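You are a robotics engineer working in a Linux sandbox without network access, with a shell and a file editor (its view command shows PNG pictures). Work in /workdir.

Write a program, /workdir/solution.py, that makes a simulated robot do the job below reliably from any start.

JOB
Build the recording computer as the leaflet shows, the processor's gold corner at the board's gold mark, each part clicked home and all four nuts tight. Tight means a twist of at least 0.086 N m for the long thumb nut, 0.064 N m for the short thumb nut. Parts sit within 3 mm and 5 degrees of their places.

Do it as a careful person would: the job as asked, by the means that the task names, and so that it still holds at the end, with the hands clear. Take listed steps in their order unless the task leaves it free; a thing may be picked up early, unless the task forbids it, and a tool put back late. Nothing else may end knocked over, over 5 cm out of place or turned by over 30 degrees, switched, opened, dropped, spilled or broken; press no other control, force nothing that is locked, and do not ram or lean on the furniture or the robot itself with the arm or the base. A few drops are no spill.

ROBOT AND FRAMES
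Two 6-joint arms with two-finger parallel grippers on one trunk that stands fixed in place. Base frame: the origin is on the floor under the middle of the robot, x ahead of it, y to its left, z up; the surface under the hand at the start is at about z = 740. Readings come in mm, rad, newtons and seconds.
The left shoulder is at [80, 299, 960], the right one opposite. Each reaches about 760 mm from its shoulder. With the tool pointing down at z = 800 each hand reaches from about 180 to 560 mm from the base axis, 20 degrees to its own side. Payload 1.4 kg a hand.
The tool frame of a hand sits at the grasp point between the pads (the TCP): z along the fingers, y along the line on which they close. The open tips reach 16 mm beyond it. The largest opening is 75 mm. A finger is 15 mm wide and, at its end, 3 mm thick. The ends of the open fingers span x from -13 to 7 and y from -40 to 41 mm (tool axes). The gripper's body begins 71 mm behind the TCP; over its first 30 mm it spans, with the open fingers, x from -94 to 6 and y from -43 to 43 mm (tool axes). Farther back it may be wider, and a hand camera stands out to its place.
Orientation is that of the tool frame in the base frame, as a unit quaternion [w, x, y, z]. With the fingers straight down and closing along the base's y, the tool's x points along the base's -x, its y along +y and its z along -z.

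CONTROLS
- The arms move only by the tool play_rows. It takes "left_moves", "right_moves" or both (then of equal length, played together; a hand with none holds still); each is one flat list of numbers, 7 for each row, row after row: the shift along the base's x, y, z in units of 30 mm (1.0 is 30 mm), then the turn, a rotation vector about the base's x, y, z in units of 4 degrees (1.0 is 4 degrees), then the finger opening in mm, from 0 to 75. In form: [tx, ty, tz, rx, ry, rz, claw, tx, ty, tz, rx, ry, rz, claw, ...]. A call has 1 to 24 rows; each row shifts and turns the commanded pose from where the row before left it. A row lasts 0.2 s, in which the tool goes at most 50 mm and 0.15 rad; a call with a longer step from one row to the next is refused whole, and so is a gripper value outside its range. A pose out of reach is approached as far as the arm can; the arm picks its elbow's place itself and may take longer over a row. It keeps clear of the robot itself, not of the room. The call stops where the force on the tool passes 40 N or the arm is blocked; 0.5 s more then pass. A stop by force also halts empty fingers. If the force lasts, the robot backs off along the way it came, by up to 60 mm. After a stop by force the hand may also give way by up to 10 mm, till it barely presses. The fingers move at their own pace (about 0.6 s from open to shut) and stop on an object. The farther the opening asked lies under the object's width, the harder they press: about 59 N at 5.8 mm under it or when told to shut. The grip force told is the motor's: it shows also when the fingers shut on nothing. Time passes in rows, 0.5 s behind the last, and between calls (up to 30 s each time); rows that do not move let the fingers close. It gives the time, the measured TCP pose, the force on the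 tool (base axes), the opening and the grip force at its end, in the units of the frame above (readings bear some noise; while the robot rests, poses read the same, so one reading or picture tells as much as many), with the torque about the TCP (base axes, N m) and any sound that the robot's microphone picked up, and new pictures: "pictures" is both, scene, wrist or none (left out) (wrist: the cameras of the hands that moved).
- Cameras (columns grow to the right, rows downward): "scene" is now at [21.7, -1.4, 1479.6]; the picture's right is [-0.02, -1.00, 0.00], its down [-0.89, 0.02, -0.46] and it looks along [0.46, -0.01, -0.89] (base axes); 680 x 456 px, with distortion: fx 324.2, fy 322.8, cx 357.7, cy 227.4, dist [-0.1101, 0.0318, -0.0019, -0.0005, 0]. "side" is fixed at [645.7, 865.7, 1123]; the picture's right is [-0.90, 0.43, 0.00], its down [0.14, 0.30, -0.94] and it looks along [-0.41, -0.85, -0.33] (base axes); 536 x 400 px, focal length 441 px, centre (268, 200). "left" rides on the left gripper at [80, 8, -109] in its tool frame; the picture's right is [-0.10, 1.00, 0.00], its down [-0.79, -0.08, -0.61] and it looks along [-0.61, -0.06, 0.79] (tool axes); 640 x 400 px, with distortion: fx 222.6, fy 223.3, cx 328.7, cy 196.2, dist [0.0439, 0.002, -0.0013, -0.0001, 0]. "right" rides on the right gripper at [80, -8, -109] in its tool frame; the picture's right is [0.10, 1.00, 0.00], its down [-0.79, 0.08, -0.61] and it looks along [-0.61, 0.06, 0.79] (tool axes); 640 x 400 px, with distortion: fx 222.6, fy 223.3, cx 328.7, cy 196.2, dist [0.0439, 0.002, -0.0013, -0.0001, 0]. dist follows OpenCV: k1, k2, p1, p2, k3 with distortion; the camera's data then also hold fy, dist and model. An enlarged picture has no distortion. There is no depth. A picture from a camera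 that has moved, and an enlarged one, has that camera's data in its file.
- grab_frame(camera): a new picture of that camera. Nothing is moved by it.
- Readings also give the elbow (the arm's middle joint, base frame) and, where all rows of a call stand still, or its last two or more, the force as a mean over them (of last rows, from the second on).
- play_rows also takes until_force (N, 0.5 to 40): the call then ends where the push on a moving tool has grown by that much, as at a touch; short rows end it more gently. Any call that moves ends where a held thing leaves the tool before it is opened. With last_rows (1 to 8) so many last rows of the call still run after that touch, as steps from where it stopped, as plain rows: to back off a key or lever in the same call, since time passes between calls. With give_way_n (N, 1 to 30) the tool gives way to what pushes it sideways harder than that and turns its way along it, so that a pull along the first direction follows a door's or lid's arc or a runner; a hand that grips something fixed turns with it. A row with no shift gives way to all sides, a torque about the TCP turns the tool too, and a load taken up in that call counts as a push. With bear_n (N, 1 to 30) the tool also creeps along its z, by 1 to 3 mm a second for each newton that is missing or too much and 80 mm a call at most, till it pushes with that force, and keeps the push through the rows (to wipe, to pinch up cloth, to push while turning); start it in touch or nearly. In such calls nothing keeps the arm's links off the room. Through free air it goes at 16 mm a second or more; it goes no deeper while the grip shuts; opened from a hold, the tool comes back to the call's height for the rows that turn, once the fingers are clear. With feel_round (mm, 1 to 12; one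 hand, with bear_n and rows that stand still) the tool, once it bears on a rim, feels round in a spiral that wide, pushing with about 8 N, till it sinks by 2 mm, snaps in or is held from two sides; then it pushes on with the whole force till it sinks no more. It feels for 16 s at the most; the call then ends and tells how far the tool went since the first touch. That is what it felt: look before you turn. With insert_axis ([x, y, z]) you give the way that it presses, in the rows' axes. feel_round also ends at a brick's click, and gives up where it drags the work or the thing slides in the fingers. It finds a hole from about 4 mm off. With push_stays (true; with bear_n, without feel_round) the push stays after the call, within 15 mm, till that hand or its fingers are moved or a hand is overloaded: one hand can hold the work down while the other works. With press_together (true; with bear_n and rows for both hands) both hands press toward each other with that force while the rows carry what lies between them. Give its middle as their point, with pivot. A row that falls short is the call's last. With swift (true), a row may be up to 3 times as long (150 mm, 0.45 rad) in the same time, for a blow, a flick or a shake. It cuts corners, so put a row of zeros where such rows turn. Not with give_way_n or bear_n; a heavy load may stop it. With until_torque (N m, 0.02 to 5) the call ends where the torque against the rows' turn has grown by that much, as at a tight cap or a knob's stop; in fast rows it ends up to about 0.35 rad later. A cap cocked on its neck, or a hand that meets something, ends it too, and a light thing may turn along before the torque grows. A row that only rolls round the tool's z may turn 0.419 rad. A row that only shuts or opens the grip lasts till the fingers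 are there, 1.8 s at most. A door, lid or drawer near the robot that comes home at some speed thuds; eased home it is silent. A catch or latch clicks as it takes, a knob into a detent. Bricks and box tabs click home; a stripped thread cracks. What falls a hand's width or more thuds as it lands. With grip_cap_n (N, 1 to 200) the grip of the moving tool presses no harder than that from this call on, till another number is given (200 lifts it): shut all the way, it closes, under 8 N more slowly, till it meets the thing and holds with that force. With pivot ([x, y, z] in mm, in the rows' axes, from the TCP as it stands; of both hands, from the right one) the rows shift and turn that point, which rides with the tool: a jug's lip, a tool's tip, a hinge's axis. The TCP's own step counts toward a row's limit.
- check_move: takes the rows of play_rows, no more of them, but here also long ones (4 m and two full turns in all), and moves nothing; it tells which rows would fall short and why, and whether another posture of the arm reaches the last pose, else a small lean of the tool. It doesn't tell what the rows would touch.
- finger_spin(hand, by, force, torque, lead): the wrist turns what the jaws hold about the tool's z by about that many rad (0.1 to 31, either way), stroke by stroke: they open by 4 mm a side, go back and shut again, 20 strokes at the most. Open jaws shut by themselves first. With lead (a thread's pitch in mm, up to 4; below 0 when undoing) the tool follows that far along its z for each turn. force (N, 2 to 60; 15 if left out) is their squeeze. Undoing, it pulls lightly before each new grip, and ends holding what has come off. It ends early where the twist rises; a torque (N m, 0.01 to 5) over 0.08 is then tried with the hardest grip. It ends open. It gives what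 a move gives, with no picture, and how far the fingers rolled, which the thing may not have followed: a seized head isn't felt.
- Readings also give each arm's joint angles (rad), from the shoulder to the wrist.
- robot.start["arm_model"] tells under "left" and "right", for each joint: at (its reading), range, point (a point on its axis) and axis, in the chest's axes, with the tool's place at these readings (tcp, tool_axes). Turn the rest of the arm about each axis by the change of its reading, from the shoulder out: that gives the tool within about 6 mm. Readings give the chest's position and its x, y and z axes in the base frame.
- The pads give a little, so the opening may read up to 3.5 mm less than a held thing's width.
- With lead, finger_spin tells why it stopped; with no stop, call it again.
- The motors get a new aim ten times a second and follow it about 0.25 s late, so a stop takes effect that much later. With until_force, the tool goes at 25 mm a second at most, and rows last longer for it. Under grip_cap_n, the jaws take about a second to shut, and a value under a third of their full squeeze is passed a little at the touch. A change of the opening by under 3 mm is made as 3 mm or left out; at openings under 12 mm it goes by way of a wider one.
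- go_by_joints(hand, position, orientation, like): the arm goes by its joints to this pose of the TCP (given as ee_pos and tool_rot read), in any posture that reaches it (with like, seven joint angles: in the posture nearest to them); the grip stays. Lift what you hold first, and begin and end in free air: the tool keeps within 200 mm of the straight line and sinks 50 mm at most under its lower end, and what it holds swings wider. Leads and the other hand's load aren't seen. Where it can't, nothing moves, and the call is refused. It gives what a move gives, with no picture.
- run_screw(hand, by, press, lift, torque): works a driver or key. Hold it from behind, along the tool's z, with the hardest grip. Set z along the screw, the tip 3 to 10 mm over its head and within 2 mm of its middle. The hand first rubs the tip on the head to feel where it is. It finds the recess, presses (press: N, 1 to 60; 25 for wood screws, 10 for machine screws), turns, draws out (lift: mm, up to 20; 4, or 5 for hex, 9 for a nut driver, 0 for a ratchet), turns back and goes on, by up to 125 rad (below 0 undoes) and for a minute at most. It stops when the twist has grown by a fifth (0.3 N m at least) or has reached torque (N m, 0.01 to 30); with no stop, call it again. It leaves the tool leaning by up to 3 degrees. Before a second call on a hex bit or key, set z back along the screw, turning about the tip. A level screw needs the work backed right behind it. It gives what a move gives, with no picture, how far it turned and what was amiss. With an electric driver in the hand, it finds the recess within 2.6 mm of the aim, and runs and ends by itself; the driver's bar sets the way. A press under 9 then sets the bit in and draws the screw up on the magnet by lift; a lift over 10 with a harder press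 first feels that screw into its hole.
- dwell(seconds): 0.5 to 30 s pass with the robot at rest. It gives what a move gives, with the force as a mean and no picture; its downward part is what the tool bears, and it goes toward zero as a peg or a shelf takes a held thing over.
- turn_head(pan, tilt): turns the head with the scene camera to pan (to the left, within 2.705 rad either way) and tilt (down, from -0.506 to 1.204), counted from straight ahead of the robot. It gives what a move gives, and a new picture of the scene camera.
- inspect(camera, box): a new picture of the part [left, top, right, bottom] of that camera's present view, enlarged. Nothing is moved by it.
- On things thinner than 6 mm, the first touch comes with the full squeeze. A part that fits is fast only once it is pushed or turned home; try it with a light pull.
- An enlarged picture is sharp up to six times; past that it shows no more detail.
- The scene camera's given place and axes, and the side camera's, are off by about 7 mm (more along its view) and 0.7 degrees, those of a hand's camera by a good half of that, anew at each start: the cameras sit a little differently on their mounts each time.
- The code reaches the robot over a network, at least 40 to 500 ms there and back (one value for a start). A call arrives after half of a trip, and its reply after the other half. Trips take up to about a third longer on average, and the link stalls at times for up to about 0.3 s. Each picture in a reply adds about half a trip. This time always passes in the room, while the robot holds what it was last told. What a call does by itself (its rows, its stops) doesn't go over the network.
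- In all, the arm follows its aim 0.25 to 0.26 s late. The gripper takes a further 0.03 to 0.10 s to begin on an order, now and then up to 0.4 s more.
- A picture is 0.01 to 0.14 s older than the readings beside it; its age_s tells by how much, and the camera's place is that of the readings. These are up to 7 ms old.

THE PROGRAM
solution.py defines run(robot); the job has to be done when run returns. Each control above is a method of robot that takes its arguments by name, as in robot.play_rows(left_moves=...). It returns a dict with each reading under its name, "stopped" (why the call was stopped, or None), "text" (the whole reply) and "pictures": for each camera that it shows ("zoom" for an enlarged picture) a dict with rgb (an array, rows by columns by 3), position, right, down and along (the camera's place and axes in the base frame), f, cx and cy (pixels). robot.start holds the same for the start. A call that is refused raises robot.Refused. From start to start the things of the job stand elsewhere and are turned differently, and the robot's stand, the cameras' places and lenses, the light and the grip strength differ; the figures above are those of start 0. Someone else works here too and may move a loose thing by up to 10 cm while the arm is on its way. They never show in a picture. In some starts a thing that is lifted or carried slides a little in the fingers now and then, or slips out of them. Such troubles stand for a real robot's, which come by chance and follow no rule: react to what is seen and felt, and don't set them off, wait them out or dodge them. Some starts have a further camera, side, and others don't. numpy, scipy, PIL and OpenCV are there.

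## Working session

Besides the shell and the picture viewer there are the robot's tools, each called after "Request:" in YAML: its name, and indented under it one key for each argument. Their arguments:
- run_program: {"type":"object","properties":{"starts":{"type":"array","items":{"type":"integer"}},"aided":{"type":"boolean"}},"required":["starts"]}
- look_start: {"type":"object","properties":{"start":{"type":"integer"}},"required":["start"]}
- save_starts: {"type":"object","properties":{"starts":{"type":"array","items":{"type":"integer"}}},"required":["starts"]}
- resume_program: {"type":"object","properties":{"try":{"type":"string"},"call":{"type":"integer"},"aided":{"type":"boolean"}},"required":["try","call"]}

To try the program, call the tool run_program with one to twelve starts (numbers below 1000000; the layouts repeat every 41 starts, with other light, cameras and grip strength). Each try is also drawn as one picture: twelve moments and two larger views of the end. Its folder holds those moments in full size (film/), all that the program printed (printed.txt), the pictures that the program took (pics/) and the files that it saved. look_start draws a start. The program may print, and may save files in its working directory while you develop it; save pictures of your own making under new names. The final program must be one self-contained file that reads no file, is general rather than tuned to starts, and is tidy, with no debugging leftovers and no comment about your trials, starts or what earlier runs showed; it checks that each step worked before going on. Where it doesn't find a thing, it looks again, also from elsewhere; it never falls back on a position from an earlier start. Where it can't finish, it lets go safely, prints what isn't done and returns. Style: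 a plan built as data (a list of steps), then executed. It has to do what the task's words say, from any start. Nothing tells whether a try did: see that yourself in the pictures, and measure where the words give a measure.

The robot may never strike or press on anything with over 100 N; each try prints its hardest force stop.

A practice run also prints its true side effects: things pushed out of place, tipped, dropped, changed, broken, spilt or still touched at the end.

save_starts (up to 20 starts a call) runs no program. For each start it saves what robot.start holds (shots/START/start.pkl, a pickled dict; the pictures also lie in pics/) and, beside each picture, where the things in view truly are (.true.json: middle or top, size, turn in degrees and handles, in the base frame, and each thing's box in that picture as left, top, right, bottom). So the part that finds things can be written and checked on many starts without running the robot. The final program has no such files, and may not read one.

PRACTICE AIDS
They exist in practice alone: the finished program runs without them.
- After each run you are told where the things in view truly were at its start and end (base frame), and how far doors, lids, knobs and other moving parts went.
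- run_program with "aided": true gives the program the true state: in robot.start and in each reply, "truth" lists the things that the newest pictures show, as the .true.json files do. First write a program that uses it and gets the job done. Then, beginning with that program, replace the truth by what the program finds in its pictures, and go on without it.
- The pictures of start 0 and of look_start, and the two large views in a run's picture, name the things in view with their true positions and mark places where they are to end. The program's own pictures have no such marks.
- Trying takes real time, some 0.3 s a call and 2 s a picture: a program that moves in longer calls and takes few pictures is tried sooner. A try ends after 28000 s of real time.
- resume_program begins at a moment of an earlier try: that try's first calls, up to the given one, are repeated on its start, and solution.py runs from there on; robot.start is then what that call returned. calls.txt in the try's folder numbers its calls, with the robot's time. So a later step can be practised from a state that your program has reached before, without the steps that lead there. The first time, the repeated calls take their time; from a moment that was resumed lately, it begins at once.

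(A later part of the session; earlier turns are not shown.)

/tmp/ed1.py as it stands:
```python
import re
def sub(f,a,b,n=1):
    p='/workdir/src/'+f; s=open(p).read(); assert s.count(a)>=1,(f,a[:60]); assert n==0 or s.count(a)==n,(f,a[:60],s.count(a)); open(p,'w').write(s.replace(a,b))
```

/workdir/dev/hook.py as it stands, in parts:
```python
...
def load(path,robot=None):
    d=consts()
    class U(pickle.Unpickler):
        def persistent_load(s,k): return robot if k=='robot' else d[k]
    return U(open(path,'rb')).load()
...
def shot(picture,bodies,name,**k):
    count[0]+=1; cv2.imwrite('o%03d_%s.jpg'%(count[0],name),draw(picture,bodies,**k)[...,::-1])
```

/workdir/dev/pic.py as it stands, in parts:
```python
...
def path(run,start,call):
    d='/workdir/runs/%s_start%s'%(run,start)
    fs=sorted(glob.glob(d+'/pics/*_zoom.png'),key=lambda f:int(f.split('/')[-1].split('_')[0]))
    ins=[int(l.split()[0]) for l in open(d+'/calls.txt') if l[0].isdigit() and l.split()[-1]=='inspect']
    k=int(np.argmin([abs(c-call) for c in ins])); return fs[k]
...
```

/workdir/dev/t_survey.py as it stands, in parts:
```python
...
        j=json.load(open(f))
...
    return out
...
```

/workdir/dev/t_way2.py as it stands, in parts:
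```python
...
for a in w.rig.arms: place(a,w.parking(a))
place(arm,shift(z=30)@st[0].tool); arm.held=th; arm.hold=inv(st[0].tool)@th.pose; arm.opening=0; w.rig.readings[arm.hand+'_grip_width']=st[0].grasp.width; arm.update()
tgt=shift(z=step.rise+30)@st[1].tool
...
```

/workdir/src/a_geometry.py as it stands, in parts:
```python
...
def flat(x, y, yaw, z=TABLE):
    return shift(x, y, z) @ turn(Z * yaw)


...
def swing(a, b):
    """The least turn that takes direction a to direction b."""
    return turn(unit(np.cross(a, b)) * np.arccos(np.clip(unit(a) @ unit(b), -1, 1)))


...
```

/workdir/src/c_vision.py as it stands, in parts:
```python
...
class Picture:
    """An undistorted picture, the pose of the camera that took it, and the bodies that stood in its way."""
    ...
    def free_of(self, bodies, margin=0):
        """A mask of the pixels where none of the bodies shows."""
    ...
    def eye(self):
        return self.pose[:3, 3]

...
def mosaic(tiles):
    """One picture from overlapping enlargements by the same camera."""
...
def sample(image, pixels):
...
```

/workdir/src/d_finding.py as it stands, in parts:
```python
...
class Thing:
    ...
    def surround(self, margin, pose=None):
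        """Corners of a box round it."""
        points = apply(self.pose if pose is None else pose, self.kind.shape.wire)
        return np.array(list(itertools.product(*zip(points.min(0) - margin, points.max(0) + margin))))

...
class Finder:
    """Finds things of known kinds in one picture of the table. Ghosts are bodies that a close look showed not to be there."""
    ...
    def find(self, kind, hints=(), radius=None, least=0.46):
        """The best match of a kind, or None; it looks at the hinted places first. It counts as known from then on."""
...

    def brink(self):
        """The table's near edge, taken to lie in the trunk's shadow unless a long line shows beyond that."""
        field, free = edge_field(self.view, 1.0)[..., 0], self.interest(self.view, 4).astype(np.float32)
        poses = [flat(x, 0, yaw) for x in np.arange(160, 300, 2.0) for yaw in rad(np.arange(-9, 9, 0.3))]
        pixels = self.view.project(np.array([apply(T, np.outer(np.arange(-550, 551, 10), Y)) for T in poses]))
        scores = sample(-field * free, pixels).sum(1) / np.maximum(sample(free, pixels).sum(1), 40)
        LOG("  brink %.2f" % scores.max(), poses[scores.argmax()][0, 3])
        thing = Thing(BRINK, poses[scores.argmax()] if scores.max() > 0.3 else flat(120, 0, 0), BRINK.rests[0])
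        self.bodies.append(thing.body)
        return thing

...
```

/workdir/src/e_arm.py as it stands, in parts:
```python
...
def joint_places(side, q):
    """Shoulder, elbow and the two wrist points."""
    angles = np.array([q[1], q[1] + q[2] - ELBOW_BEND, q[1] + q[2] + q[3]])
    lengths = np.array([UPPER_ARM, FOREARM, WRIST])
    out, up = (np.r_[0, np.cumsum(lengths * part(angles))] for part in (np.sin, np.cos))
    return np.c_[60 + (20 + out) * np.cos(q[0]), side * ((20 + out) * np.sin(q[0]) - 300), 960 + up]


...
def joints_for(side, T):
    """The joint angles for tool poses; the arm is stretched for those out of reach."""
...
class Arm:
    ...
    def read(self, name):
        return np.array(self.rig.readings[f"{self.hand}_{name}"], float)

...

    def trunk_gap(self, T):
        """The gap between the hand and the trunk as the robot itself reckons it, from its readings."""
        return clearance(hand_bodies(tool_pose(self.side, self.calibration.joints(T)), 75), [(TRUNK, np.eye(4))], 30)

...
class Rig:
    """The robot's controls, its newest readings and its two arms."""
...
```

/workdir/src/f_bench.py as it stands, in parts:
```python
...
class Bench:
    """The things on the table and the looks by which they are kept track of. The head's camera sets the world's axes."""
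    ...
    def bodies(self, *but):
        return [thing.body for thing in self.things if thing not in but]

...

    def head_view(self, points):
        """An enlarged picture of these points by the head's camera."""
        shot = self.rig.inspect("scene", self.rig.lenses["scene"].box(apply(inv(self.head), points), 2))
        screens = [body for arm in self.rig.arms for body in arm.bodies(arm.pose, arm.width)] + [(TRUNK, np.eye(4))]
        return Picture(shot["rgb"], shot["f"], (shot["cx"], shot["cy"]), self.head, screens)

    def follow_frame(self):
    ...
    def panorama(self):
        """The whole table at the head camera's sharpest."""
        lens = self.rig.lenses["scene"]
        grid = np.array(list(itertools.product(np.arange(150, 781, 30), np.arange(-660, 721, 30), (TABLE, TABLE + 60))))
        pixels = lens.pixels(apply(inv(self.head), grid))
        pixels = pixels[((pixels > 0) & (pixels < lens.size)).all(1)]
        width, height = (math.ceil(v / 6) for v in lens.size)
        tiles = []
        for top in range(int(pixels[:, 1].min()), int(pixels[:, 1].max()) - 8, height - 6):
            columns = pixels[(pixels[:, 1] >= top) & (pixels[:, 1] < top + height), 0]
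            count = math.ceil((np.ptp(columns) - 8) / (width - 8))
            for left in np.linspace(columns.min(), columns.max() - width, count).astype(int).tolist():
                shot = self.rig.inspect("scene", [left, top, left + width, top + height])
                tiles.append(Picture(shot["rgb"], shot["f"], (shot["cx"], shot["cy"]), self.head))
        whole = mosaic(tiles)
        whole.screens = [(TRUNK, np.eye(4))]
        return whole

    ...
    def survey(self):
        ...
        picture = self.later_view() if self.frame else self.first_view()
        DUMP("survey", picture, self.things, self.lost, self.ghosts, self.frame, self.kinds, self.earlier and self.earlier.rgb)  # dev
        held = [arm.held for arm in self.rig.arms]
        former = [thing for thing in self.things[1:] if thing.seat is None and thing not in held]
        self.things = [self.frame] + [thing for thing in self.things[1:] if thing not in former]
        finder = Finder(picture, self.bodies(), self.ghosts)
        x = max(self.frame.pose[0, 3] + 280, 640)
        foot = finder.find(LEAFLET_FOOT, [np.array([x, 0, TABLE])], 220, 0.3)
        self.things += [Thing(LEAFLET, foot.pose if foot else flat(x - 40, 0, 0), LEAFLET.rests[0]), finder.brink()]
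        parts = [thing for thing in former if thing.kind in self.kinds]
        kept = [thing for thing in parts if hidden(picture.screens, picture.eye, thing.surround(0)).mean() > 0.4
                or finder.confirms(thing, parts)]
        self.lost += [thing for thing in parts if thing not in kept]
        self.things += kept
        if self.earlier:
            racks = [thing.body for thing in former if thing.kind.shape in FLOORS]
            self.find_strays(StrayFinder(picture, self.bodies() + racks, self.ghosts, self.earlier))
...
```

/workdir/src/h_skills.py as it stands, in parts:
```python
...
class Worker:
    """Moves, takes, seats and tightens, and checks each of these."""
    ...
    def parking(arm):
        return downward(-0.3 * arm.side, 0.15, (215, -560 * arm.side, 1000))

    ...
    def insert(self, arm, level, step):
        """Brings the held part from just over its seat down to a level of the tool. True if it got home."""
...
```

```bash
cd /workdir && cat src/h_skills.py
```

```text
from g_planning import *

CALIBRATION_VIEWS = [(0.5, 0, (330, 330, 950)), (-0.5, 0.3, (420, 400, 930)), (1.2, 0, (360, 200, 930)), (0.5, 0, (330, 330, 950))]
SEARCH_SPOTS = [(175, y) for y in (-330, -150, -500, 330, 500, 100)] + list(itertools.product((380, 590), (-400, 400, 0)))
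AROUND = [(0, 0), (-90, 0), (70, 70), (70, -70)]
PITCH = 0.7         # mm that a nut sinks in a turn
FIRM = (3, 6, 9, 12, 16, 20, 24, 28)        # N with which a part is pushed, stage by stage, till it clicks
GENTLE = FIRM[:3]
ROCKING = [(1, 0), (1, 0), (-1, 0), (-1, 0), (0, 1), (0, 1), (0, -1), (0, -1), (0, 0)]
SQUEEZE = 34.0      # N of the grip that turns a nut; the fingers slip on it at about 0.22 N m
TIGHT = 0.15        # N m at which a nut counts as tight
PECKS = [(r * np.cos(a), r * np.sin(a)) for r, a in zip([0] * 2 + [0.7] * 3 + [1.4] * 3, rad([0, 0, 0, 120, 240, 60, 180, 300]))]


# ---------------------------------------------------------------- what the hands can do

class Worker:
    """Moves, takes, seats and tightens, and checks each of these."""

    def __init__(self, robot, kinds):
        self.rig = Rig(robot)
        self.bench = Bench(self.rig, kinds)
        self.spoiled = []           # arms and tool poses with which something went wrong in the present step
        self.attempt = None         # the arm and tool pose that are being tried

    # moving

    @staticmethod
    def parking(arm):
        return downward(-0.3 * arm.side, 0.15, (215, -560 * arm.side, 1000))

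    def other(self, arm):
        return self.rig.arms[arm is self.rig.arms[0]]

    def check(self, arm):
        """Makes sure that the held thing is still in the hand."""
        if arm.held and not arm.has_hold():
            thing, arm.held, self.attempt = arm.held, None, None
            self.bench.strike_off(thing)
            raise Astray(f"the {thing.kind.name} has left the hand")

    def arrive(self, arm, reply, target):
        """Makes sure that a move through free air has arrived; if the arm has only drifted, it goes on from where it is."""
        for last in (False, True):
            self.check(arm)
            if not reply["stopped"] and np.dot(apart(arm.pose, target), (1, 3)) < 18:
                return
            LOG("  drift", ST(target, arm.pose), arm.read("force"), reply["stopped"])
            if last or reply["stopped"] or norm(arm.read("force")) > 14:
                arm.play([arm.reading])
                raise Trouble(f"the {arm.hand} arm did not get there")
            self.rig.call("dwell", seconds=3)
            arm.command, arm.trail = arm.reading, np.zeros(6)
            reply = arm.go(target, 5, until_force=14)

    def move(self, arm, target, pace=8.0, mm=None):
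        """A short, straight move; it ends within so many mm if these are given."""
        self.arrive(arm, arm.go(target, pace), target)
        if mm:
            arm.settle(target, mm)

    def travel(self, arm, target, opening=None, alone=True):
        """Goes to a pose on a way clear of all things; the other arm makes room first."""
        other = self.other(arm)
        if alone and not other.held:
            self.park(other)
        arm.trail, arm.opening = np.zeros(6), arm.opening if opening is None else opening
        way = find_way(arm, target, self.bench.bodies(arm.held) + other.bodies(other.pose))
        LOG(" travel", arm.hand, len(way), target[:3, 3], "tilt %.0f" % np.degrees(np.arccos(np.clip(-target[2, 2], -1, 1))))
        if DROP(arm, [tool_pose(arm.side, q) for q in way]): self.check(arm)  # dev
        self.arrive(arm, arm.play([tool_pose(arm.side, q) for q in way]), target)
        if len(way) > 10 and np.dot(apart(arm.command, arm.reading), (1, 3)) > 5:
            arm.command = arm.reading

    def park(self, arm):
        if apart(arm.pose, self.parking(arm))[0] > 45:
            self.travel(arm, self.parking(arm), alone=False)

    # looking

    def prepare(self):
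        """Clears the head's view, surveys the table and teaches each arm where it truly is."""
        for arm in self.rig.arms:
            arm.go(self.parking(arm), 36)
        self.bench.survey()
        for arm in self.rig.arms:
            for count, (yaw, tilt, (x, y, z)) in enumerate(CALIBRATION_VIEWS):
                self.travel(arm, downward(yaw * arm.side, tilt, (x, -y * arm.side, z)))
                if not count:
                    arm.find_mount()
                self.bench.look(arm)
        self.search()

    def survey(self):
        for arm in self.rig.arms:
            self.park(arm)
        self.bench.survey()

    def view(self, point, *things):
        """Takes a hand's camera to a point, or to the things there. Gives the arm and its picture."""
        found = viewpoint(self.bench, np.array(point, float), *things)
        if not found:
            return None, None
        self.travel(*found, 75)
        return found[0], self.bench.look(found[0])

    def search(self):
        """Looks with the hands' cameras for the parts that the head has not found."""
        bench = self.bench
        spots = [thing.spot[:2] + offset for thing in bench.lost for offset in AROUND] + SEARCH_SPOTS
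        for spot in spots:
            picture = bench.missing() and self.view((*spot, TABLE))[1]
            if picture:
                DUMP("search", picture, bench.things, bench.lost)  # dev
                bench.things += Finder(picture, bench.bodies(), bench.ghosts).parts(bench.missing(), 0.55)
                bench.find_strays(StrayFinder(picture, bench.bodies(), bench.ghosts), 200)
                SHOT(picture, bench.bodies(), "search")

    def sight(self, arm, thing, mm, others=()):
        """Finds a resting thing precisely with a hand's camera, and gives its pose."""
        picture = self.bench.look(arm)
        if not (self.bench.sight(arm, thing, mm, others) or others and self.bench.sight(arm, thing, mm)):
            found = self.bench.seek(picture, thing)
            trouble = Trouble if found and norm(found.middle - thing.middle) < 15 else Astray
            raise trouble(f"the {thing.kind.name} is not as it was seen")
        return thing.pose

    # taking and putting

    def take(self, thing, stance, grasp, planner):
        """Takes a thing, from its rest or from the other hand, with the tool at a pose in the thing's frame."""
        arm, giver, pose = stance.arm, self.bench.holder(), thing.pose
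        self.attempt = arm, stance.tool
        lift = stance.lift(thing.kind)
        afar = [self.bench.head_view(thing.surround(12))] if thing.rest.mm > 2 and not giver else []
        self.travel(arm, stance.away(max(HOVER, lift + 0.4 * HOVER)) @ pose @ grasp, planner.opening(stance))
        for doubt in (5, 1.5):
            pose = self.bench.sight_held(arm, giver, pose, doubt) if giver else self.sight(arm, thing, doubt, afar)
            actual = Stance(arm, stance.grasp, pose, grasp @ inv(stance.grasp.pose))
            if not giver and (arm.calibration.room(actual.tool) < 0 or np.isinf(planner.tightness(actual, grace=2))):
                raise Trouble(f"the {thing.kind.name} needs another grasp")
            self.move(arm, stance.away(lift) @ actual.tool, 6, 0.7 + doubt / 5)
        reply = arm.go(actual.tool, 4, until_force=16)
        LOG("  approach", round(lift), arm.opening, reply["stopped"], arm.read("force"), ST(actual.tool, arm.pose))
        if reply["stopped"] and apart(arm.pose, actual.tool)[0] > 4:
            self.move(arm, stance.away(lift) @ actual.tool)
            raise Trouble(f"the fingers met something beside the {thing.kind.name}")
        arm.settle(actual.tool, 0.7)
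        arm.grip(0)
        LOG(" grip", arm.hand, arm.width, stance.grasp.width, "F", arm.read("force"), ST(pose @ grasp, arm.pose))
        if not -3.8 < arm.width - stance.grasp.width < 2.5:
            self.let_go(arm, planner.opening(stance), stance.away(lift))
            raise Astray(f"the {thing.kind.name} was not caught")
        centred = shift(z=-12) @ inv(grasp)
        arm.hold = shift(z=12) @ nudged(centred, step_to(centred, shift(z=-12) @ inv(arm.pose) @ pose) * (0, 1, 0, 1, 0, 1))
        arm.held, arm.grasped = thing, (arm.hold, 1.0 if giver or thing.rest.mm > 2 or arm.doubt > 1.5 else 0.25, arm.width)
        if giver:
            giver.held = None
            giver.grip(min(giver.width + 12, 75))
            giver.go(giver.pose @ shift(z=-1.5 * HOVER), 8)
            self.park(giver)
        else:
            self.move(arm, stance.away(HOVER) @ arm.pose)
        self.check(arm)
        self.bench.check_hold(arm, [arm.close_up(thing.surround(8))])

    def let_go(self, arm, opening, retreat):
        """Opens the fingers and makes a move away."""
        arm.held = None
        arm.grip(opening)
        self.move(arm, retreat @ arm.pose)

    def put_down(self, arm, place):
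        """Sets the held thing down on the table, turned as in a pose."""
        thing = arm.held
        place = shift(z=TABLE - apply(place, thing.kind.shape.wire)[:, 2].min()) @ place
        self.attempt = arm, place @ inv(arm.hold)
        self.travel(arm, shift(z=HOVER) @ place @ inv(arm.hold))
        self.bench.look(arm)
        self.bench.check_hold(arm, [arm.close_up(thing.surround(8))])
        self.move(arm, shift(z=4) @ place @ inv(arm.hold), 8, 1.0)
        arm.go(shift(z=-0.5) @ place @ inv(arm.hold), 1.5, until_force=12)
        self.check(arm)
        self.let_go(arm, min(arm.width + 9, 75), shift(z=HOVER))
        thing.eye = thing.middle + Z
        thing.rest = min((rest for rest in thing.kind.rests if rest.height == 0), key=lambda rest: place[2, :3] @ rest.down,
                         default=thing.rest)
        thing.pose = thing.settled()

    def lay_aside(self, arm):
        """Puts the held thing down wherever that can be done."""
        thing = arm.held
        obstacles = self.bench.bodies(thing) + SURROUNDINGS
        for tilt, yaw, spot in itertools.product((0, 0.3, 0.6), (0, 0.8, -0.8), free_spots(self.bench, thing)):
            place = downward(yaw, tilt, (*spot, 0)) @ arm.hold
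            place = shift(z=TABLE - apply(place, thing.kind.shape.wire)[:, 2].min()) @ place
            tool = place @ inv(arm.hold)
            if (arm.calibration.room(tool) > 0.1 and clearance(arm.bodies(tool, 75), obstacles, 1) > 0
                    and clearance([(thing.kind.shape, place)], self.bench.bodies(thing), 12) > 10):
                return self.put_down(arm, place)
        raise Trouble(f"there is no room for the {thing.kind.name}")

    def choose(self, step):
        """The part for a step, its planner and the stances by which it gets to its seat."""
        holder, seat = self.bench.holder(), self.bench.frame.pose @ step.seat
        if holder and holder.held.kind is not step.kind: holder.held = holder.grip(75) and self.bench.strike_off(holder.held); raise Astray("wrong part")  # dev
        things = [holder.held] if holder else [t for t in self.bench.things if t.kind is step.kind and t.seat is None]
        if not things:
            self.search()
            self.bench.ghosts.clear()
            raise (Astray if step.kind in self.bench.missing() else Trouble)(f"no {step.kind.name} was in sight")
        best = np.inf, None
        for least, thing in itertools.product((1.0, -2.0), sorted(things, key=lambda thing: norm(thing.middle - seat[:3, 3]))):
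            if best[0] < (2.5 if least > 0 else np.inf):
                break
            planner = Planner(self.bench, thing, seat, step.rise, self.spoiled, least)
            cost, stances = planner.route(holder)
            best = (cost, (thing, planner, stances)) if cost < best[0] else best
        LOG("route %.1f" % best[0], best[1] and [s.arm.hand[0] + "a" * s.in_air + "%.0f" % np.degrees(np.arccos(np.clip(-s.tool[2, 2], -1, 1))) for s in best[1][2]])
        if best[1]:
            return best[1]
        if holder:
            self.lay_aside(holder)
        else:
            arm, _ = self.view(things[0].middle, things[0])
            if arm:
                self.sight(arm, things[0], 5)
        raise Trouble(f"the {step.kind.name} cannot be brought to its place as it lies")

    def fetch(self, step):
        """Gets the part for a step into the hand that will seat it. Gives that arm and the part's pose in the frame."""
        thing, planner, stances = self.choose(step)
        frame, planned = self.bench.frame.pose, thing.pose
        for take, put in zip(stances[::2], stances[1::2]):
            grasp = inv(planned) @ take.tool
            if take.arm.held is not thing:
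                self.take(thing, take, grasp, planner)
            planned = put.tool @ inv(grasp)
            self.attempt = put.arm, put.tool
            if put is stances[-1]:
                return put.arm, inv(frame) @ planned
            if put.in_air:
                self.travel(put.arm, planned @ inv(put.arm.hold))
            else:
                self.put_down(put.arm, planned)
                thing.pose = planned = put.place
                thing.rest = min((rest for rest in thing.kind.rests if rest.height == 0), key=lambda rest: planned[2, :3] @ rest.down)

    # seating

    def align(self, arm, seat, rise):
        """Brings the held part just over its seat. Gives the seat's pose as that arm sees it."""
        thing = arm.held
        foot = thing.kind.shape.wire
        self.bench.follow_frame()
        self.travel(arm, shift(z=rise + HOVER) @ self.bench.frame.pose @ seat @ inv(arm.hold))
        for _ in range(5):
            pictures, frame = self.bench.views(arm, np.vstack([thing.surround(6), thing.surround(2, self.bench.frame.pose @ seat)]))
            self.bench.check_hold(arm, pictures)
            target = shift(z=rise + 3) @ frame @ seat
            miss = norm((apply(thing.pose, foot) - apply(target, foot)) * (1, 1, 0.4), axis=1).max()
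            LOG("  miss %.2f" % miss, ST(target, thing.pose))
            if arm.calibration.room(target @ inv(arm.hold)) < 0:
                raise Trouble(f"the {thing.kind.name} has turned in the hand")
            if miss > 2.5:
                self.move(arm, target @ inv(arm.hold), 6, 0.8)
            else:
                arm.settle(target @ inv(arm.hold), 0.5)
                break
        return frame @ seat

    def sink(self, arm, level, step):
        """Lowers the held part towards a level of the tool, at first only just past the rim; True if it got down."""
        rim = step.rise - step.thread
        last = (min(rim - 2, 4), 9 if rim < 8 else max(3.5, rim - 10)) if step.clicks else (-1.5, min(0.4 * rim, 3.5) + 1.5)
        for depth, allowed in [(rim - 5.5, 3.2)] * (rim > 8) + [last]:
            if arm.pose[2, 3] - level[2, 3] > depth + 1:
                arm.go(shift(z=depth) @ level, 2, until_force=12)
                self.check(arm)
            LOG(" lower", "h %.1f" % (arm.pose[2, 3] - level[2, 3]), "F", arm.read("force"), arm.read("wrist_torque") * 10, ST(level, arm.pose), self.rig.sounds)
            if arm.pose[2, 3] - level[2, 3] > depth + allowed:
                return False
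        return True

    def rock(self, arm, level, pushes):
        """Pushes the held part down with each of the forces and rocks it a little, till it clicks. True if it did."""
        height, sideways = max(arm.pose[2, 3] - level[2, 3], 0), (level @ arm.hold)[:3, :2]
        flex = 0.95 - 0.75 * level[2, 2] ** 2
        for push in pushes:
            base = shift(z=height - min(push / 6, 2, height)) @ level
            reply = arm.play([arm.command_for(base, min(push / 2, 4) * sideways @ way - push * Z) for way in ROCKING])
            LOG("  press", push, arm.read("force"), arm.read("wrist_torque") * 10, ST(level, arm.pose), self.rig.sounds, reply["stopped"])
            if reply["stopped"] or "snap" in self.rig.sounds or norm(arm.read("force")) > 32:
                break
            height = np.clip(arm.pose[2, 3] - level[2, 3] + flex * push, min(height, 4), height)
        base = shift(z=0.5) @ level if "snap" in self.rig.sounds else base
        arm.play([arm.command_for(base, -push * share * Z * (not reply["stopped"])) for share in (1, 0.7, 0.4, 0.15, 0)])
        self.check(arm)
        return "snap" in self.rig.sounds

    def on_stud(self, arm, seat):
        """Whether the held nut is round its stud rather than beside it."""
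        pictures, frame = self.bench.views(arm, arm.held.surround(10))
        self.bench.check_hold(arm, pictures)
        LOG("  on stud", ST(frame @ seat, arm.held.pose))
        return norm((inv(frame @ seat) @ arm.held.pose)[:2, 3]) < 3.5

    def insert(self, arm, level, step):
        """Brings the held part from just over its seat down to a level of the tool. True if it got home."""
        self.rig.sounds = ""
        if not self.sink(arm, level, step):
            if self.rock(arm, level, GENTLE):
                return True
            if not self.sink(arm, level, step):
                return False
        if step.thread:
            return self.on_stud(arm, step.seat)
        return self.rock(arm, level, FIRM if step.clicks else GENTLE) or not step.clicks

    def fit(self, step):
        """Fetches a part and seats it, aiming a little aside if it does not go in; a nut is only put on its stud."""
        arm, seat = self.fetch(step)
        thing, rested = arm.held, shift(z=step.thread)
        for x, y in PECKS:
            level = rested @ self.align(arm, shift(x, y) @ seat, step.rise) @ inv(arm.hold)
            if self.insert(arm, level, step):
                break
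            self.move(arm, shift(z=step.rise + 12 - arm.pose[2, 3] + level[2, 3]) @ arm.pose, 4)
            arm.grasped = arm.hold, 1.0, arm.grasped[2]
        else:
            raise Trouble(f"the {thing.kind.name} does not go home")
        retreat = shift(z=max(HOVER, lift_for(arm.pose, thing.body)))
        arm.held, thing.seat, thing.pose = None, rested @ seat, self.bench.frame.pose @ rested @ seat
        self.let_go(arm, min(arm.grasped[2] + 8, 75), retreat)
        self.bench.follow_frame()
        self.confirm(arm, thing, step)

    def confirm(self, arm, thing, step):
        """Checks by eye that a part that has been let go sits in its seat; if not, it counts as loose again."""
        off = self.bench.measure(arm, thing, thing.seat, 1.5, 1.5)
        if off is None and not step.clicks:
            self.bench.strike_off(thing)
            raise Astray(f"the {thing.kind.name} is not in its seat")
        aside, height, lean = (4, 4, 6) if step.clicks else (2, 3 if step.thread else 1.6, 4)
        if off is not None and (norm(off[:2, 3]) > aside or not -4 < off[2, 3] < height or off[2, 2] < np.cos(rad(lean))):
            thing.pose, thing.seat, thing.eye = thing.pose @ off, None, thing.middle + Z
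            thing.rest = Rest(-Z, thing.pose[2, 3] - TABLE, 2, 2.5)
            raise Trouble(f"the {thing.kind.name} sits askew")

    # screwing

    def stroke(self, arm, poses, axis):
        """Grips a nut at the first of the poses, turns it through them and lets go. True if it resisted."""
        arm.grip(0, SQUEEZE)
        if not 15 < arm.width < 21.5:
            self.let_go(arm, 28, shift(z=HOVER))
            raise Astray("the nut is not between the fingers")
        reply = arm.follow(poses[1:], until_torque=TIGHT)
        twist = arm.read("wrist_torque")[2] + np.cross(arm.pose[:3, 3] - axis, arm.read("force"))[2] / 1000
        LOG("  stroke %.2f" % twist, "F", arm.read("force"), arm.width, ST(poses[-1], arm.pose), self.rig.sounds, reply["stopped"])
        arm.grip(28)
        return twist > TIGHT or bool(reply["stopped"])

    def wind(self, arm, poses, axis, turns):
        """Turns a nut, stroke by stroke, till it resists twice in a row or for so many turns. Gives them and whether it did."""
        made, resisted = 0.0, 0
        while True:
            resisted = resisted + 1 if self.stroke(arm, poses, axis) else 0
            reached = int(np.argmin([apart(arm.pose, pose)[1] for pose in poses]))
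            made += reached * apart(*poses[:2])[1] / 360
            if resisted > 1 or made > turns:
                return made, resisted > 0
            self.arrive(arm, arm.follow(poses[reached::-1]), poses[0])

    def tighten(self, step):
        """Screws a nut down till the fingers slip on it, and checks that it has sunk onto its seat."""
        nut = next((thing for thing in self.bench.things if thing.kind is step.kind and thing.seat is not None
                    and apart(thing.seat, step.seat)[0] < 12), None)
        if not nut:
            self.fit(step)
            return self.tighten(step)
        self.bench.follow_frame()
        frame, seat = self.bench.frame.pose, step.seat
        found = Planner(self.bench, nut, frame @ seat, 0, self.spoiled).stroke()
        if not found:
            raise Trouble("there is no room to turn the nut")
        (stance, span), height = found, nut.seat[2, 3] - seat[2, 3]
        arm, self.attempt = stance.arm, (stance.arm, stance.tool)
        arc = [inv(frame) @ about((frame @ seat)[:3, 3], turn(Z * -a)) @ stance.tool
               for a in np.linspace(0, span, math.ceil(span / 0.14) + 1)]
        LOG("strokes", arm.hand, round(np.degrees(span)), height)
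        for _ in range(3):
            self.travel(arm, shift(z=HOVER) @ frame @ arc[0], 28)
            frame = self.bench.views(arm, nut.surround(15))[1]
            self.move(arm, frame @ arc[0], 6, 1.0)
            arm.trail = np.zeros(6)
            turns, resisted = self.wind(arm, [frame @ tool for tool in arc], (frame @ seat)[:3, 3], max(height, 0) / PITCH + 2)
            self.move(arm, shift(z=HOVER) @ arm.pose)
            self.bench.follow_frame()
            nut.seat = shift(z=max(height - turns * PITCH, 0) / 2) @ seat
            nut.pose = self.bench.frame.pose @ nut.seat
            off = self.bench.measure(arm, nut, seat, 0.3, (0.2, 0.2, 2.5))
            if off is None:
                self.bench.strike_off(nut)
                raise Astray("the nut has left its stud")
            if off[2, 3] < 1.8 and (resisted or height < 1.8):
                nut.seat = seat
                return
            height, nut.seat = off[2, 3], shift(z=off[2, 3]) @ seat
        raise Trouble("the nut does not get tight")

    # coming back from trouble

    def recover(self, trouble):
        """Brings hands and knowledge into a state from which a step can be tried again."""
        self.spoiled += [self.attempt] if self.attempt else []
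        self.attempt = None
        for arm in self.rig.arms:
            if not arm.held and arm.opening == 0:
                arm.grip(arm.width + 10)
        if isinstance(trouble, Astray):
            self.survey()
```

```bash
cd /workdir && sed -n 296,351p src/e_arm.py; cat dev/t_brink.py; cat dev/t_survey.py; cat dev/t_plan.py
```

```text
            T, share, prior = fit(shape, T, [picture], [], prior, (0.8, 0.5), guess)
            guess = T
        self.mount = inv(T) @ self.mount
        return share


class Lens:
    """Where points fall in the plain view of a camera."""

    def __init__(self, shot):
        self.pose = camera_pose(shot)
        self.size = np.array(shot["rgb"].shape[1::-1])
        self.matrix = np.array([[shot["f"], 0, shot["cx"]], [0, shot.get("fy", shot["f"]), shot["cy"]], [0, 0, 1]])
        self.dist = np.array(shot.get("dist", np.zeros(5)), float)

    def pixels(self, points):
        """Pixels of points that are given in the camera's own frame."""
        points = np.array(points, float)
        points[:, 2] = np.maximum(points[:, 2], norm(points[:, :2], axis=1) / 1.8 + 1)
        return cv2.projectPoints(points, np.zeros(3), np.zeros(3), self.matrix, self.dist)[0][:, 0]

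    def box(self, points, margin):
        """The smallest box, shaped like the whole view, that shows these points."""
        pixels = np.clip(self.pixels(points), 0, self.size)
        half = self.size * np.clip(((np.ptp(pixels, axis=0) + 2 * margin) / self.size).max(), 1 / 6, 1) / 2
        middle = np.clip((pixels.min(0) + pixels.max(0)) / 2, half, self.size - half)
        return [int(round(v)) for v in np.r_[middle - half, middle + half]]


class Rig:
    """The robot's controls, its newest readings and its two arms."""

    def __init__(self, robot):
        self.robot = robot
        self.readings = {key: value for key, value in robot.start.items() if key != "pictures"}
        self.lenses = {name: Lens(shot) for name, shot in robot.start["pictures"].items()}
        self.arms = [Arm(self, hand) for hand in HANDS]
        self.sounds = ""

    def ask(self, control, **arguments):
        try:
            reply = getattr(self.robot, control)(**arguments)
        except self.robot.Refused as refusal:
            raise Trouble(f"{control} was refused: {refusal}") from refusal
        self.sounds += "".join(line for line in reply["text"].splitlines() if line.startswith("heard"))
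        return reply

    def call(self, control, **arguments):
        reply = self.ask(control, **arguments)
        self.readings.update({key: value for key, value in reply.items() if key != "pictures"})
        for arm in self.arms:
            arm.update()
        return reply

    def inspect(self, camera, box):
        return self.ask("inspect", camera=camera, box=box)["pictures"]["zoom"]
from t_survey import *
import d_finding
d_finding.LOG=lambda *a: print(*a,end=' | ')
ims=[]
for a in sys.argv[1:]:
    run,s=a.split(':'); d='/workdir/runs/%s_start%s'%(run,s); t=tiles(d); M=mosaic(t); M.screens=[(TRUNK,np.eye(4))]
    f=Finder(M,[]); fr=f.find(FRAME); B=flat(*fr.pose[:2,3],yaw_of(fr.pose)); M.pose=B@inv(fr.pose)@M.pose
    f=Finder(M,[(FRAME.shape,B)]); print(s,end=' '); th=f.brink(); print()
    v=f.view; im=(255*(v.rgb/255.)**.7).astype(np.uint8); free=v.free_of(v.screens,4); im[(cv2.morphologyEx(free,cv2.MORPH_GRADIENT,np.ones((2,2)))>0)]=(255,0,0)
    for u in v.project(apply(th.pose,np.outer(np.arange(-650,700,20),Y))): cv2.circle(im,tuple(int(k) for k in u),1,(0,255,255),-1)
    im=np.ascontiguousarray(np.rot90(im[:,:100])); cv2.putText(im,s,(4,14),0,0.5,(255,255,0),1); ims.append(im)
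ims+=[0*ims[0]]*(len(ims)%2); cv2.imwrite('/workdir/v/s.png',np.vstack([np.hstack(ims[i:i+2]) for i in range(0,len(ims),2)])[...,::-1])
"""t_survey.py RUN:START ... : first survey from a run's pictures"""
from hook import *
from i_job import *
import json,re
NAMES={'frame':'open computer frame','fan':'cooling fan','long nut':'long thumb nut','short nut':'short thumb nut'}
def tiles(d):
    fs=sorted(glob.glob(d+'/pics/*_zoom.json'),key=lambda f:int(f.split('/')[-1].split('_')[0])); out=[]
    for f in fs:
        j=json.load(open(f))
        if j['position'][2]<1300: break
        out.append(Picture(cv2.imread(f[:-5]+'.png')[...,::-1].copy(),j['f'],(j['cx'],j['cy']),camera_pose(j)))
    return out
def truth(d):
    T={}
    for l in open(d+'/truth.txt'):
        if int(l.split()[0])>8: break
        for e in l.split(' ',1)[1].strip().split('; '):
            m=re.match(r'(.*) \[(.*)\] y(\S+) t(\S+)',e); T[(m[1],m[2])]=(m[1],np.array(eval(m[2])),m[3],m[4])
    return list(T.values())
class R:
    arms=[]
    def call(s,*a,**k): return {'pictures':{'scene':s.shot}}
def bench_of(d):
    t=tiles(d); M=mosaic(t); M.screens=[(TRUNK,np.eye(4))]; r=R(); P=t[0].pose
    r.shot=dict(position=P[:3,3],right=P[:3,0],down=P[:3,1],along=P[:3,2])
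    b=Bench(r,[s.kind for s in PLAN]); b.panorama=lambda:M; b.survey(); del b.panorama
    return b,M
if __name__=='__main__':
  ims=[]
  for a in sys.argv[1:]:
    run,s=a.split(':'); d='/workdir/runs/%s_start%s'%(run,s); t0=time.time(); b,M=bench_of(d); tr=truth(d); out=[]
    off=np.r_[[t for t in tr if 'frame' in t[0]][0][1][:2]-apply(b.frame.pose,[18,0,0])[:2],0]
    for x in b.things[1:]:
        k=x.kind; c=[t for t in tr if t[0]==NAMES.get(k.name,k.name)]; e=''
        if c:
            t=min(c,key=lambda t:norm(x.middle+off-t[1])); dd=norm(x.middle+off-t[1]); tilt=np.degrees(np.arccos(np.clip(x.pose[2,2],-1,1)))
            if (dd>17 and not(k is DRIVE and 30<dd<42)) or abs(tilt-float(t[3]))>6: e=' ERR(%.0f,%.0f/%s at %s)'%(dd,tilt,t[3],x.middle.round())
        if e or 0<x.score<0.55 or k is LONG_NUT: out.append('%s %.2f%s'%(k.name,x.score,e))
    print(s,'%.0fs'%(time.time()-t0),[k.name for k in b.missing()],', '.join(out),flush=True)
    pickle.dump([(x.kind.name,x.pose,x.kind.rests.index(x.rest) if x.rest in x.kind.rests else 0) for x in b.things],open('found%d.pkl'%(int(s)%41),'wb'))
    c=M.cut(np.array([[130,-600,740],[130,-120,740],[480,-120,740],[480,-600,740]]),0.7); ims.append(cv2.resize(draw(c,b.bodies()),(480,400)))
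  ims=ims[:6]; ims+=[0*ims[0]]*(-len(ims)%3); cv2.imwrite('/workdir/v/s%s.png'%os.environ.get('O',''),np.vstack([np.hstack(ims[i:i+3]) for i in range(0,len(ims),3)])[...,::-1])
from hook import *
from g_planning import *
import b_models as M
class Fake:
    def __init__(s): s.start=pickle.load(open('/workdir/shots/0/start.pkl','rb'))
K={v.name:v for k,v in vars(M).items() if isinstance(v,Kind)}
STEPS=[(PROCESSOR,shift(0,50,31.4),3),(HEAT_SINK,shift(0,50,36.6),17)]+[(LONG_NUT,shift(x,y,43.3),14) for x,y in STUDS]+[(FAN,shift(0,50,73),5)]+[(MEMORY,shift(x,y,26.5),6) for x,y in MEMORY_SLOTS]+[(CHIP_COOLER,shift(82,-82,26.4),5),(GRAPHICS,shift(*POSTS[0],29),11),(SOUND,shift(*POSTS[1],29),11)]+[(SHORT_NUT,shift(x,y,92),10) for x,y in POSTS]+[(DRIVE,shift(x,y,13)@turn(Z*PI),20) for x,y in BAYS]
def tilt(s): return int(round(np.degrees(np.arccos(np.clip(-s.tool[2,2],-1,1)))))
def desc(r): return ' '.join('%s%s%d'%(s.arm.hand[0].upper(),'a' if s.in_air else '',tilt(s)) for s in r) if r else 'NONE'
def bench(s):
    b=Bench(Rig(Fake()),[]); b.things=[Thing(K[n],T,K[n].rests[i]) for n,T,i in pickle.load(open('/workdir/dev/found%d.pkl'%s,'rb'))]; b.frame=b.things[0]; b.rim=ConvexHull(np.vstack([t.middle[None] for t in b.things]+[apply(b.frame.pose,FRAME.shape.corners[0]*.9)])[:,:2]).equations; return b
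if __name__=='__main__':
  for s in eval(sys.argv[1]):
    b=bench(s); done=[]; out=[]; t00=time.time()
    for kind,seat,rise in STEPS:
        c=[t for t in b.things if t.kind is kind and t not in done]
        if not c: out.append(kind.name[:3]+' ?'); continue
        t=c[0]; t0=time.time(); p=Planner(b,t,b.frame.pose@seat,rise); cost,r=p.route()
        out.append('%s %s (%.1f%s)'%(kind.name[:3],desc(r),cost,'' if r else ' %d/%d'%(len(p.ends('start',p.holds)),len(p.ends('seat',p.holds))))+(' %.0fs'%(time.time()-t0) if time.time()-t0>5 else '')); t.pose=b.frame.pose@seat; done.append(t)
        if kind.folds==0: k=Planner(b,t,t.pose,0).stroke(); out[-1]+=' tw '+('%s/%.0f'%(desc([k[0]]),np.degrees(k[1])) if k else 'NONE')
    print(s,b.frame.pose[:2,3].round(),round(np.degrees(yaw_of(b.frame.pose))),'%.0fs'%(time.time()-t00),' | '.join(out),flush=True)
```

```bash
cd /workdir && cat > /tmp/e1.py <<'EOF'
exec(open('/tmp/ed1.py').read())
sub('d_finding.py','''        poses = [flat(x, 0, yaw) for x in np.arange(160, 300, 2.0) for yaw in rad(np.arange(-9, 9, 0.3))]
''','''        poses = [flat(x, 0, yaw) for x in np.arange(212, 300, 2.0) for yaw in rad(np.arange(-3, 3.1, 0.3))]
''')
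sub('d_finding.py','''sample(free, pixels).sum(1), 40)''','''sample(free, pixels).sum(1), 60)''')
sub('d_finding.py','''scores.max() > 0.3 else''','''scores.max() > 0.48 else''')
EOF
python /tmp/e1.py && cd dev && python t_brink.py 035:8 035:9 035:10 035:11 035:12 035:13 035:14 035:15 035:16 035:17 035:18 035:19 030:0 030:1 030:2 030:3 030:4 030:5 030:6
```

```text
8   brink 0.70 236.0 | 
9   brink 0.47 244.0 | 
10   brink 0.21 298.0 | 
11   brink 0.41 212.0 | 
12   brink 0.27 290.0 | 
13   brink 0.67 226.0 | 
14   brink 0.58 278.0 | 
15   brink 0.25 222.0 | 
16   brink 0.39 268.0 | 
17   brink 0.22 218.0 | 
18   brink 0.72 282.0 | 
19   brink 0.32 216.0 | 
0   brink 0.35 226.0 | 
1   brink 0.77 230.0 | 
2   brink 0.31 224.0 | 
3   brink 0.20 280.0 | 
4   brink 0.21 268.0 | 
5   brink 0.38 218.0 | 
6   brink 0.36 214.0 | 
```

View /workdir/v/s.png

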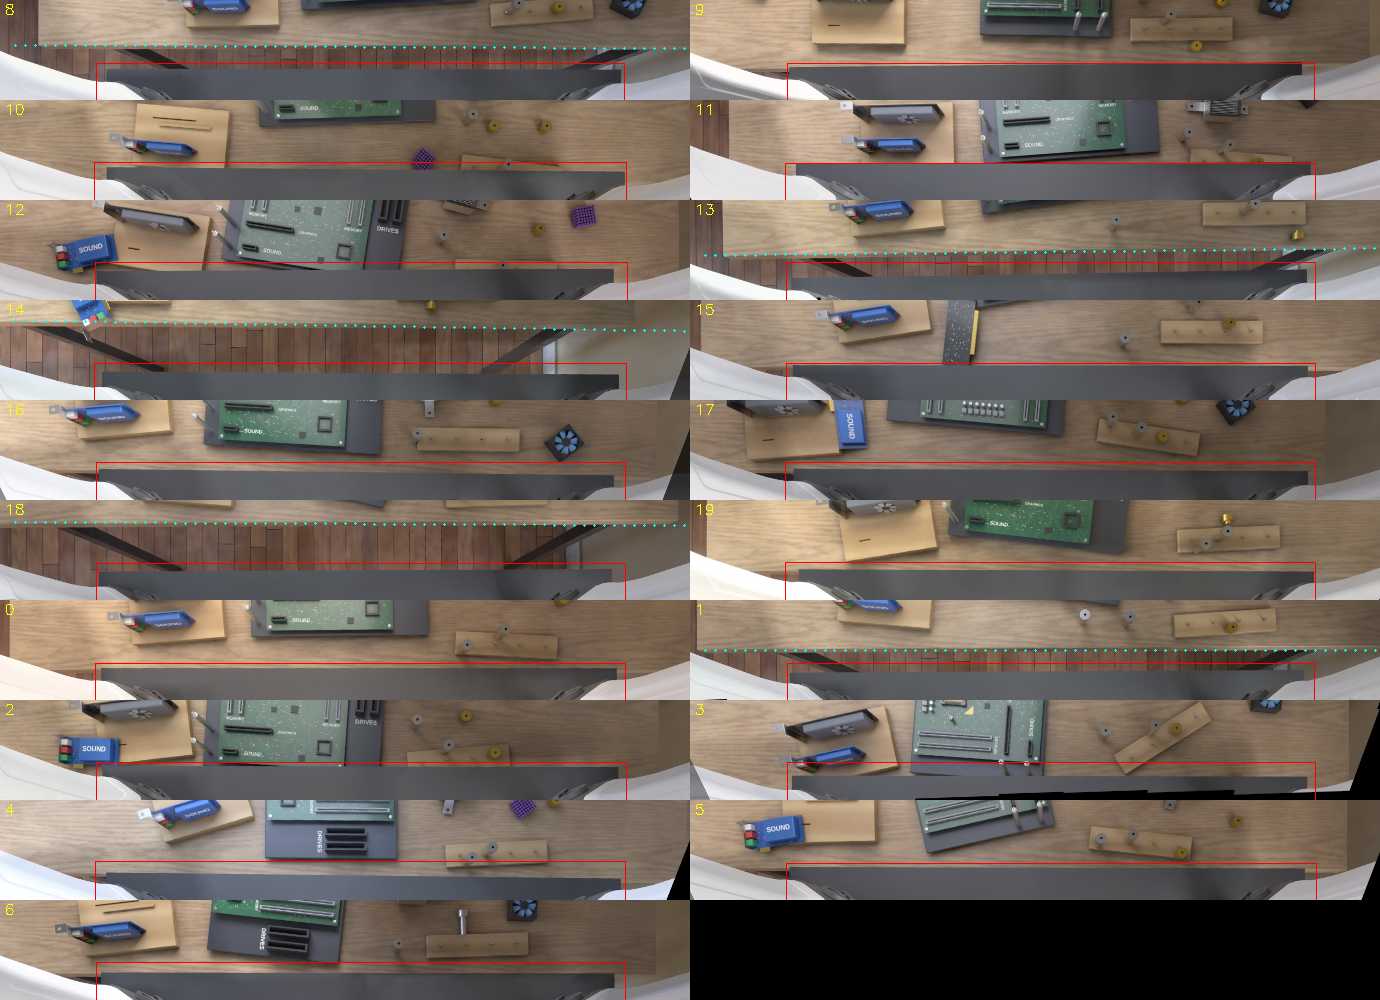

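```bash
cd /workdir && cat > /tmp/e1.py <<'EOF'
exec(open('/tmp/ed1.py').read())
sub('d_finding.py','''    def brink(self):
        """The table's near edge, taken to lie in the trunk's shadow unless a long line shows beyond that."""''','''    def brink(self, frame):
        """The table's near edge, taken to lie in the trunk's shadow unless a long line shows between that and the frame."""''')
sub('d_finding.py','''        LOG("  brink''','''        scores *= [T[0, 3] < frame.surround(40)[:, 0].min() for T in poses]
        LOG("  brink''')
sub('f_bench.py','finder.brink()','finder.brink(self.frame)')
EOF
python /tmp/e1.py && cd dev && sed -i 's/th=f.brink()/th=f.brink(Thing(FRAME,B,FRAME.rests[0]))/' t_brink.py && python t_brink.py 035:8 035:9 035:13 035:14 035:18 030:1 && (O=1 python t_survey.py 035:8 035:9 035:10 035:11 035:12 035:13 035:14 035:15 035:16 035:17 > /tmp/sv1.txt 2>&1 & python t_survey.py 035:18 035:19 030:0 030:1 030:2 030:3 030:4 030:5 030:6 > /tmp/sv2.txt 2>&1; wait; cat /tmp/sv1.txt /tmp/sv2.txt)
```

```text
8   brink 0.70 236.0 | 
9   brink 0.00 212.0 | 
13   brink 0.67 226.0 | 
14   brink 0.58 278.0 | 
18   brink 0.16 268.0 | 
1   brink 0.77 230.0 | 
8 19s [] long nut 0.76, long nut 0.73
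9 24s [] long nut 0.79, long nut 0.75, pin board 0.29
10 20s [] long nut 0.77, long nut 0.88, pin board 0.37
11 24s ['short nut'] long nut 0.76, long nut 0.80, pin board 0.27
12 42s ['short nut'] long nut 0.79, long nut 0.88
13 20s [] long nut 0.73, long nut 0.76
14 20s [] long nut 0.81, long nut 0.75
15 18s [] long nut 0.75, long nut 0.80
16 19s [] long nut 0.80, long nut 0.73
17 40s [] sound card 0.67 ERR(9,114/107 at [299. 401. 749.]), long nut 0.78, long nut 0.80
18 23s [] long nut 0.84, long nut 0.82
19 20s [] sound card 0.58 ERR(9,83/90 at [544. 452. 741.]), long nut 0.79, long nut 0.85, pin board 0.40
0 20s [] long nut 0.81, long nut 0.79
1 19s [] long nut 0.83, long nut 0.81
2 21s [] long nut 0.82, long nut 0.79, pin board 0.27
3 26s ['short nut'] long nut 0.74, long nut 0.77
4 20s [] long nut 0.86, long nut 0.83
5 36s [] long nut 0.81, long nut 0.83, card rack 0.50
6 25s [] long nut 0.79, long nut 0.55 ERR(600,90/0 at [187. 527. 756.])
```

```bash
cd /workdir && cat > /tmp/e1.py <<'EOF'
exec(open('/tmp/ed1.py').read())
sub('d_finding.py','frame.surround(40)','frame.surround(20)')
sub('e_arm.py','''    def trunk_gap(self, T):''','''    def screens(self):
        """All of the arm as it stands."""
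        shoulder, elbow, _, _ = joint_places(self.side, self.calibration.q)
        return self.bodies(self.pose, self.width) + [(FOREARM_SHAPE, at(swing(Z, elbow - shoulder), shoulder))]

    def trunk_gap(self, T):''')
sub('f_bench.py','''        screens = [body for arm in self.rig.arms for body in arm.bodies(arm.pose, arm.width)] + [(TRUNK, np.eye(4))]
        return Picture(shot["rgb"], shot["f"], (shot["cx"], shot["cy"]), self.head, screens)
''','''        return Picture(shot["rgb"], shot["f"], (shot["cx"], shot["cy"]), self.head, self.screens())
''')
sub('f_bench.py','''    def head_view(self, points):''','''    def screens(self):
        """What of the robot itself may stand in the way of the head's camera."""
        return [body for arm in self.rig.arms for body in arm.screens()] + [(TRUNK, np.eye(4))]

    def head_view(self, points):''')
sub('f_bench.py','whole.screens = [(TRUNK, np.eye(4))]','whole.screens = self.screens()')
EOF
python /tmp/e1.py && cd dev && cat > /tmp/t1.py <<'EOF'
import sys; sys.path.insert(0,'/workdir/dev')
from t_survey import *
class Fake:
    def __init__(s): s.start=pickle.load(open('/workdir/shots/0/start.pkl','rb'))
rig=Rig(Fake())
for a in rig.arms: a.calibration.q=joints_for(a.side,Worker.parking(a)); a.rig.readings[a.hand+'_grip_width']=75
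b=Bench(rig,[]); ims=[]
for a in ['035:18','035:9','035:12','030:6']:
    run,s=a.split(':'); d='/workdir/runs/%s_start%s'%(run,s); t=tiles(d); M=mosaic(t); M.screens=b.screens()
    f=Finder(M,[]); fr=f.find(FRAME); print(s,fr.surround(0)[:,0].min())
    im=M.rgb.copy(); free=M.free_of(M.screens,0); im[(cv2.morphologyEx(free,cv2.MORPH_GRADIENT,np.ones((7,7)))>0)]=(255,0,0)
    ims.append(cv2.resize(im,(900,450),interpolation=cv2.INTER_AREA))
cv2.imwrite('/workdir/v/s.png',np.vstack([np.hstack(ims[i:i+2]) for i in range(0,len(ims),2)])[...,::-1])
EOF
python /tmp/t1.py
```

```text
18 308.5490984762107
9 250.68187239012255
12 153.1076349662688
6 197.8728195065468
```

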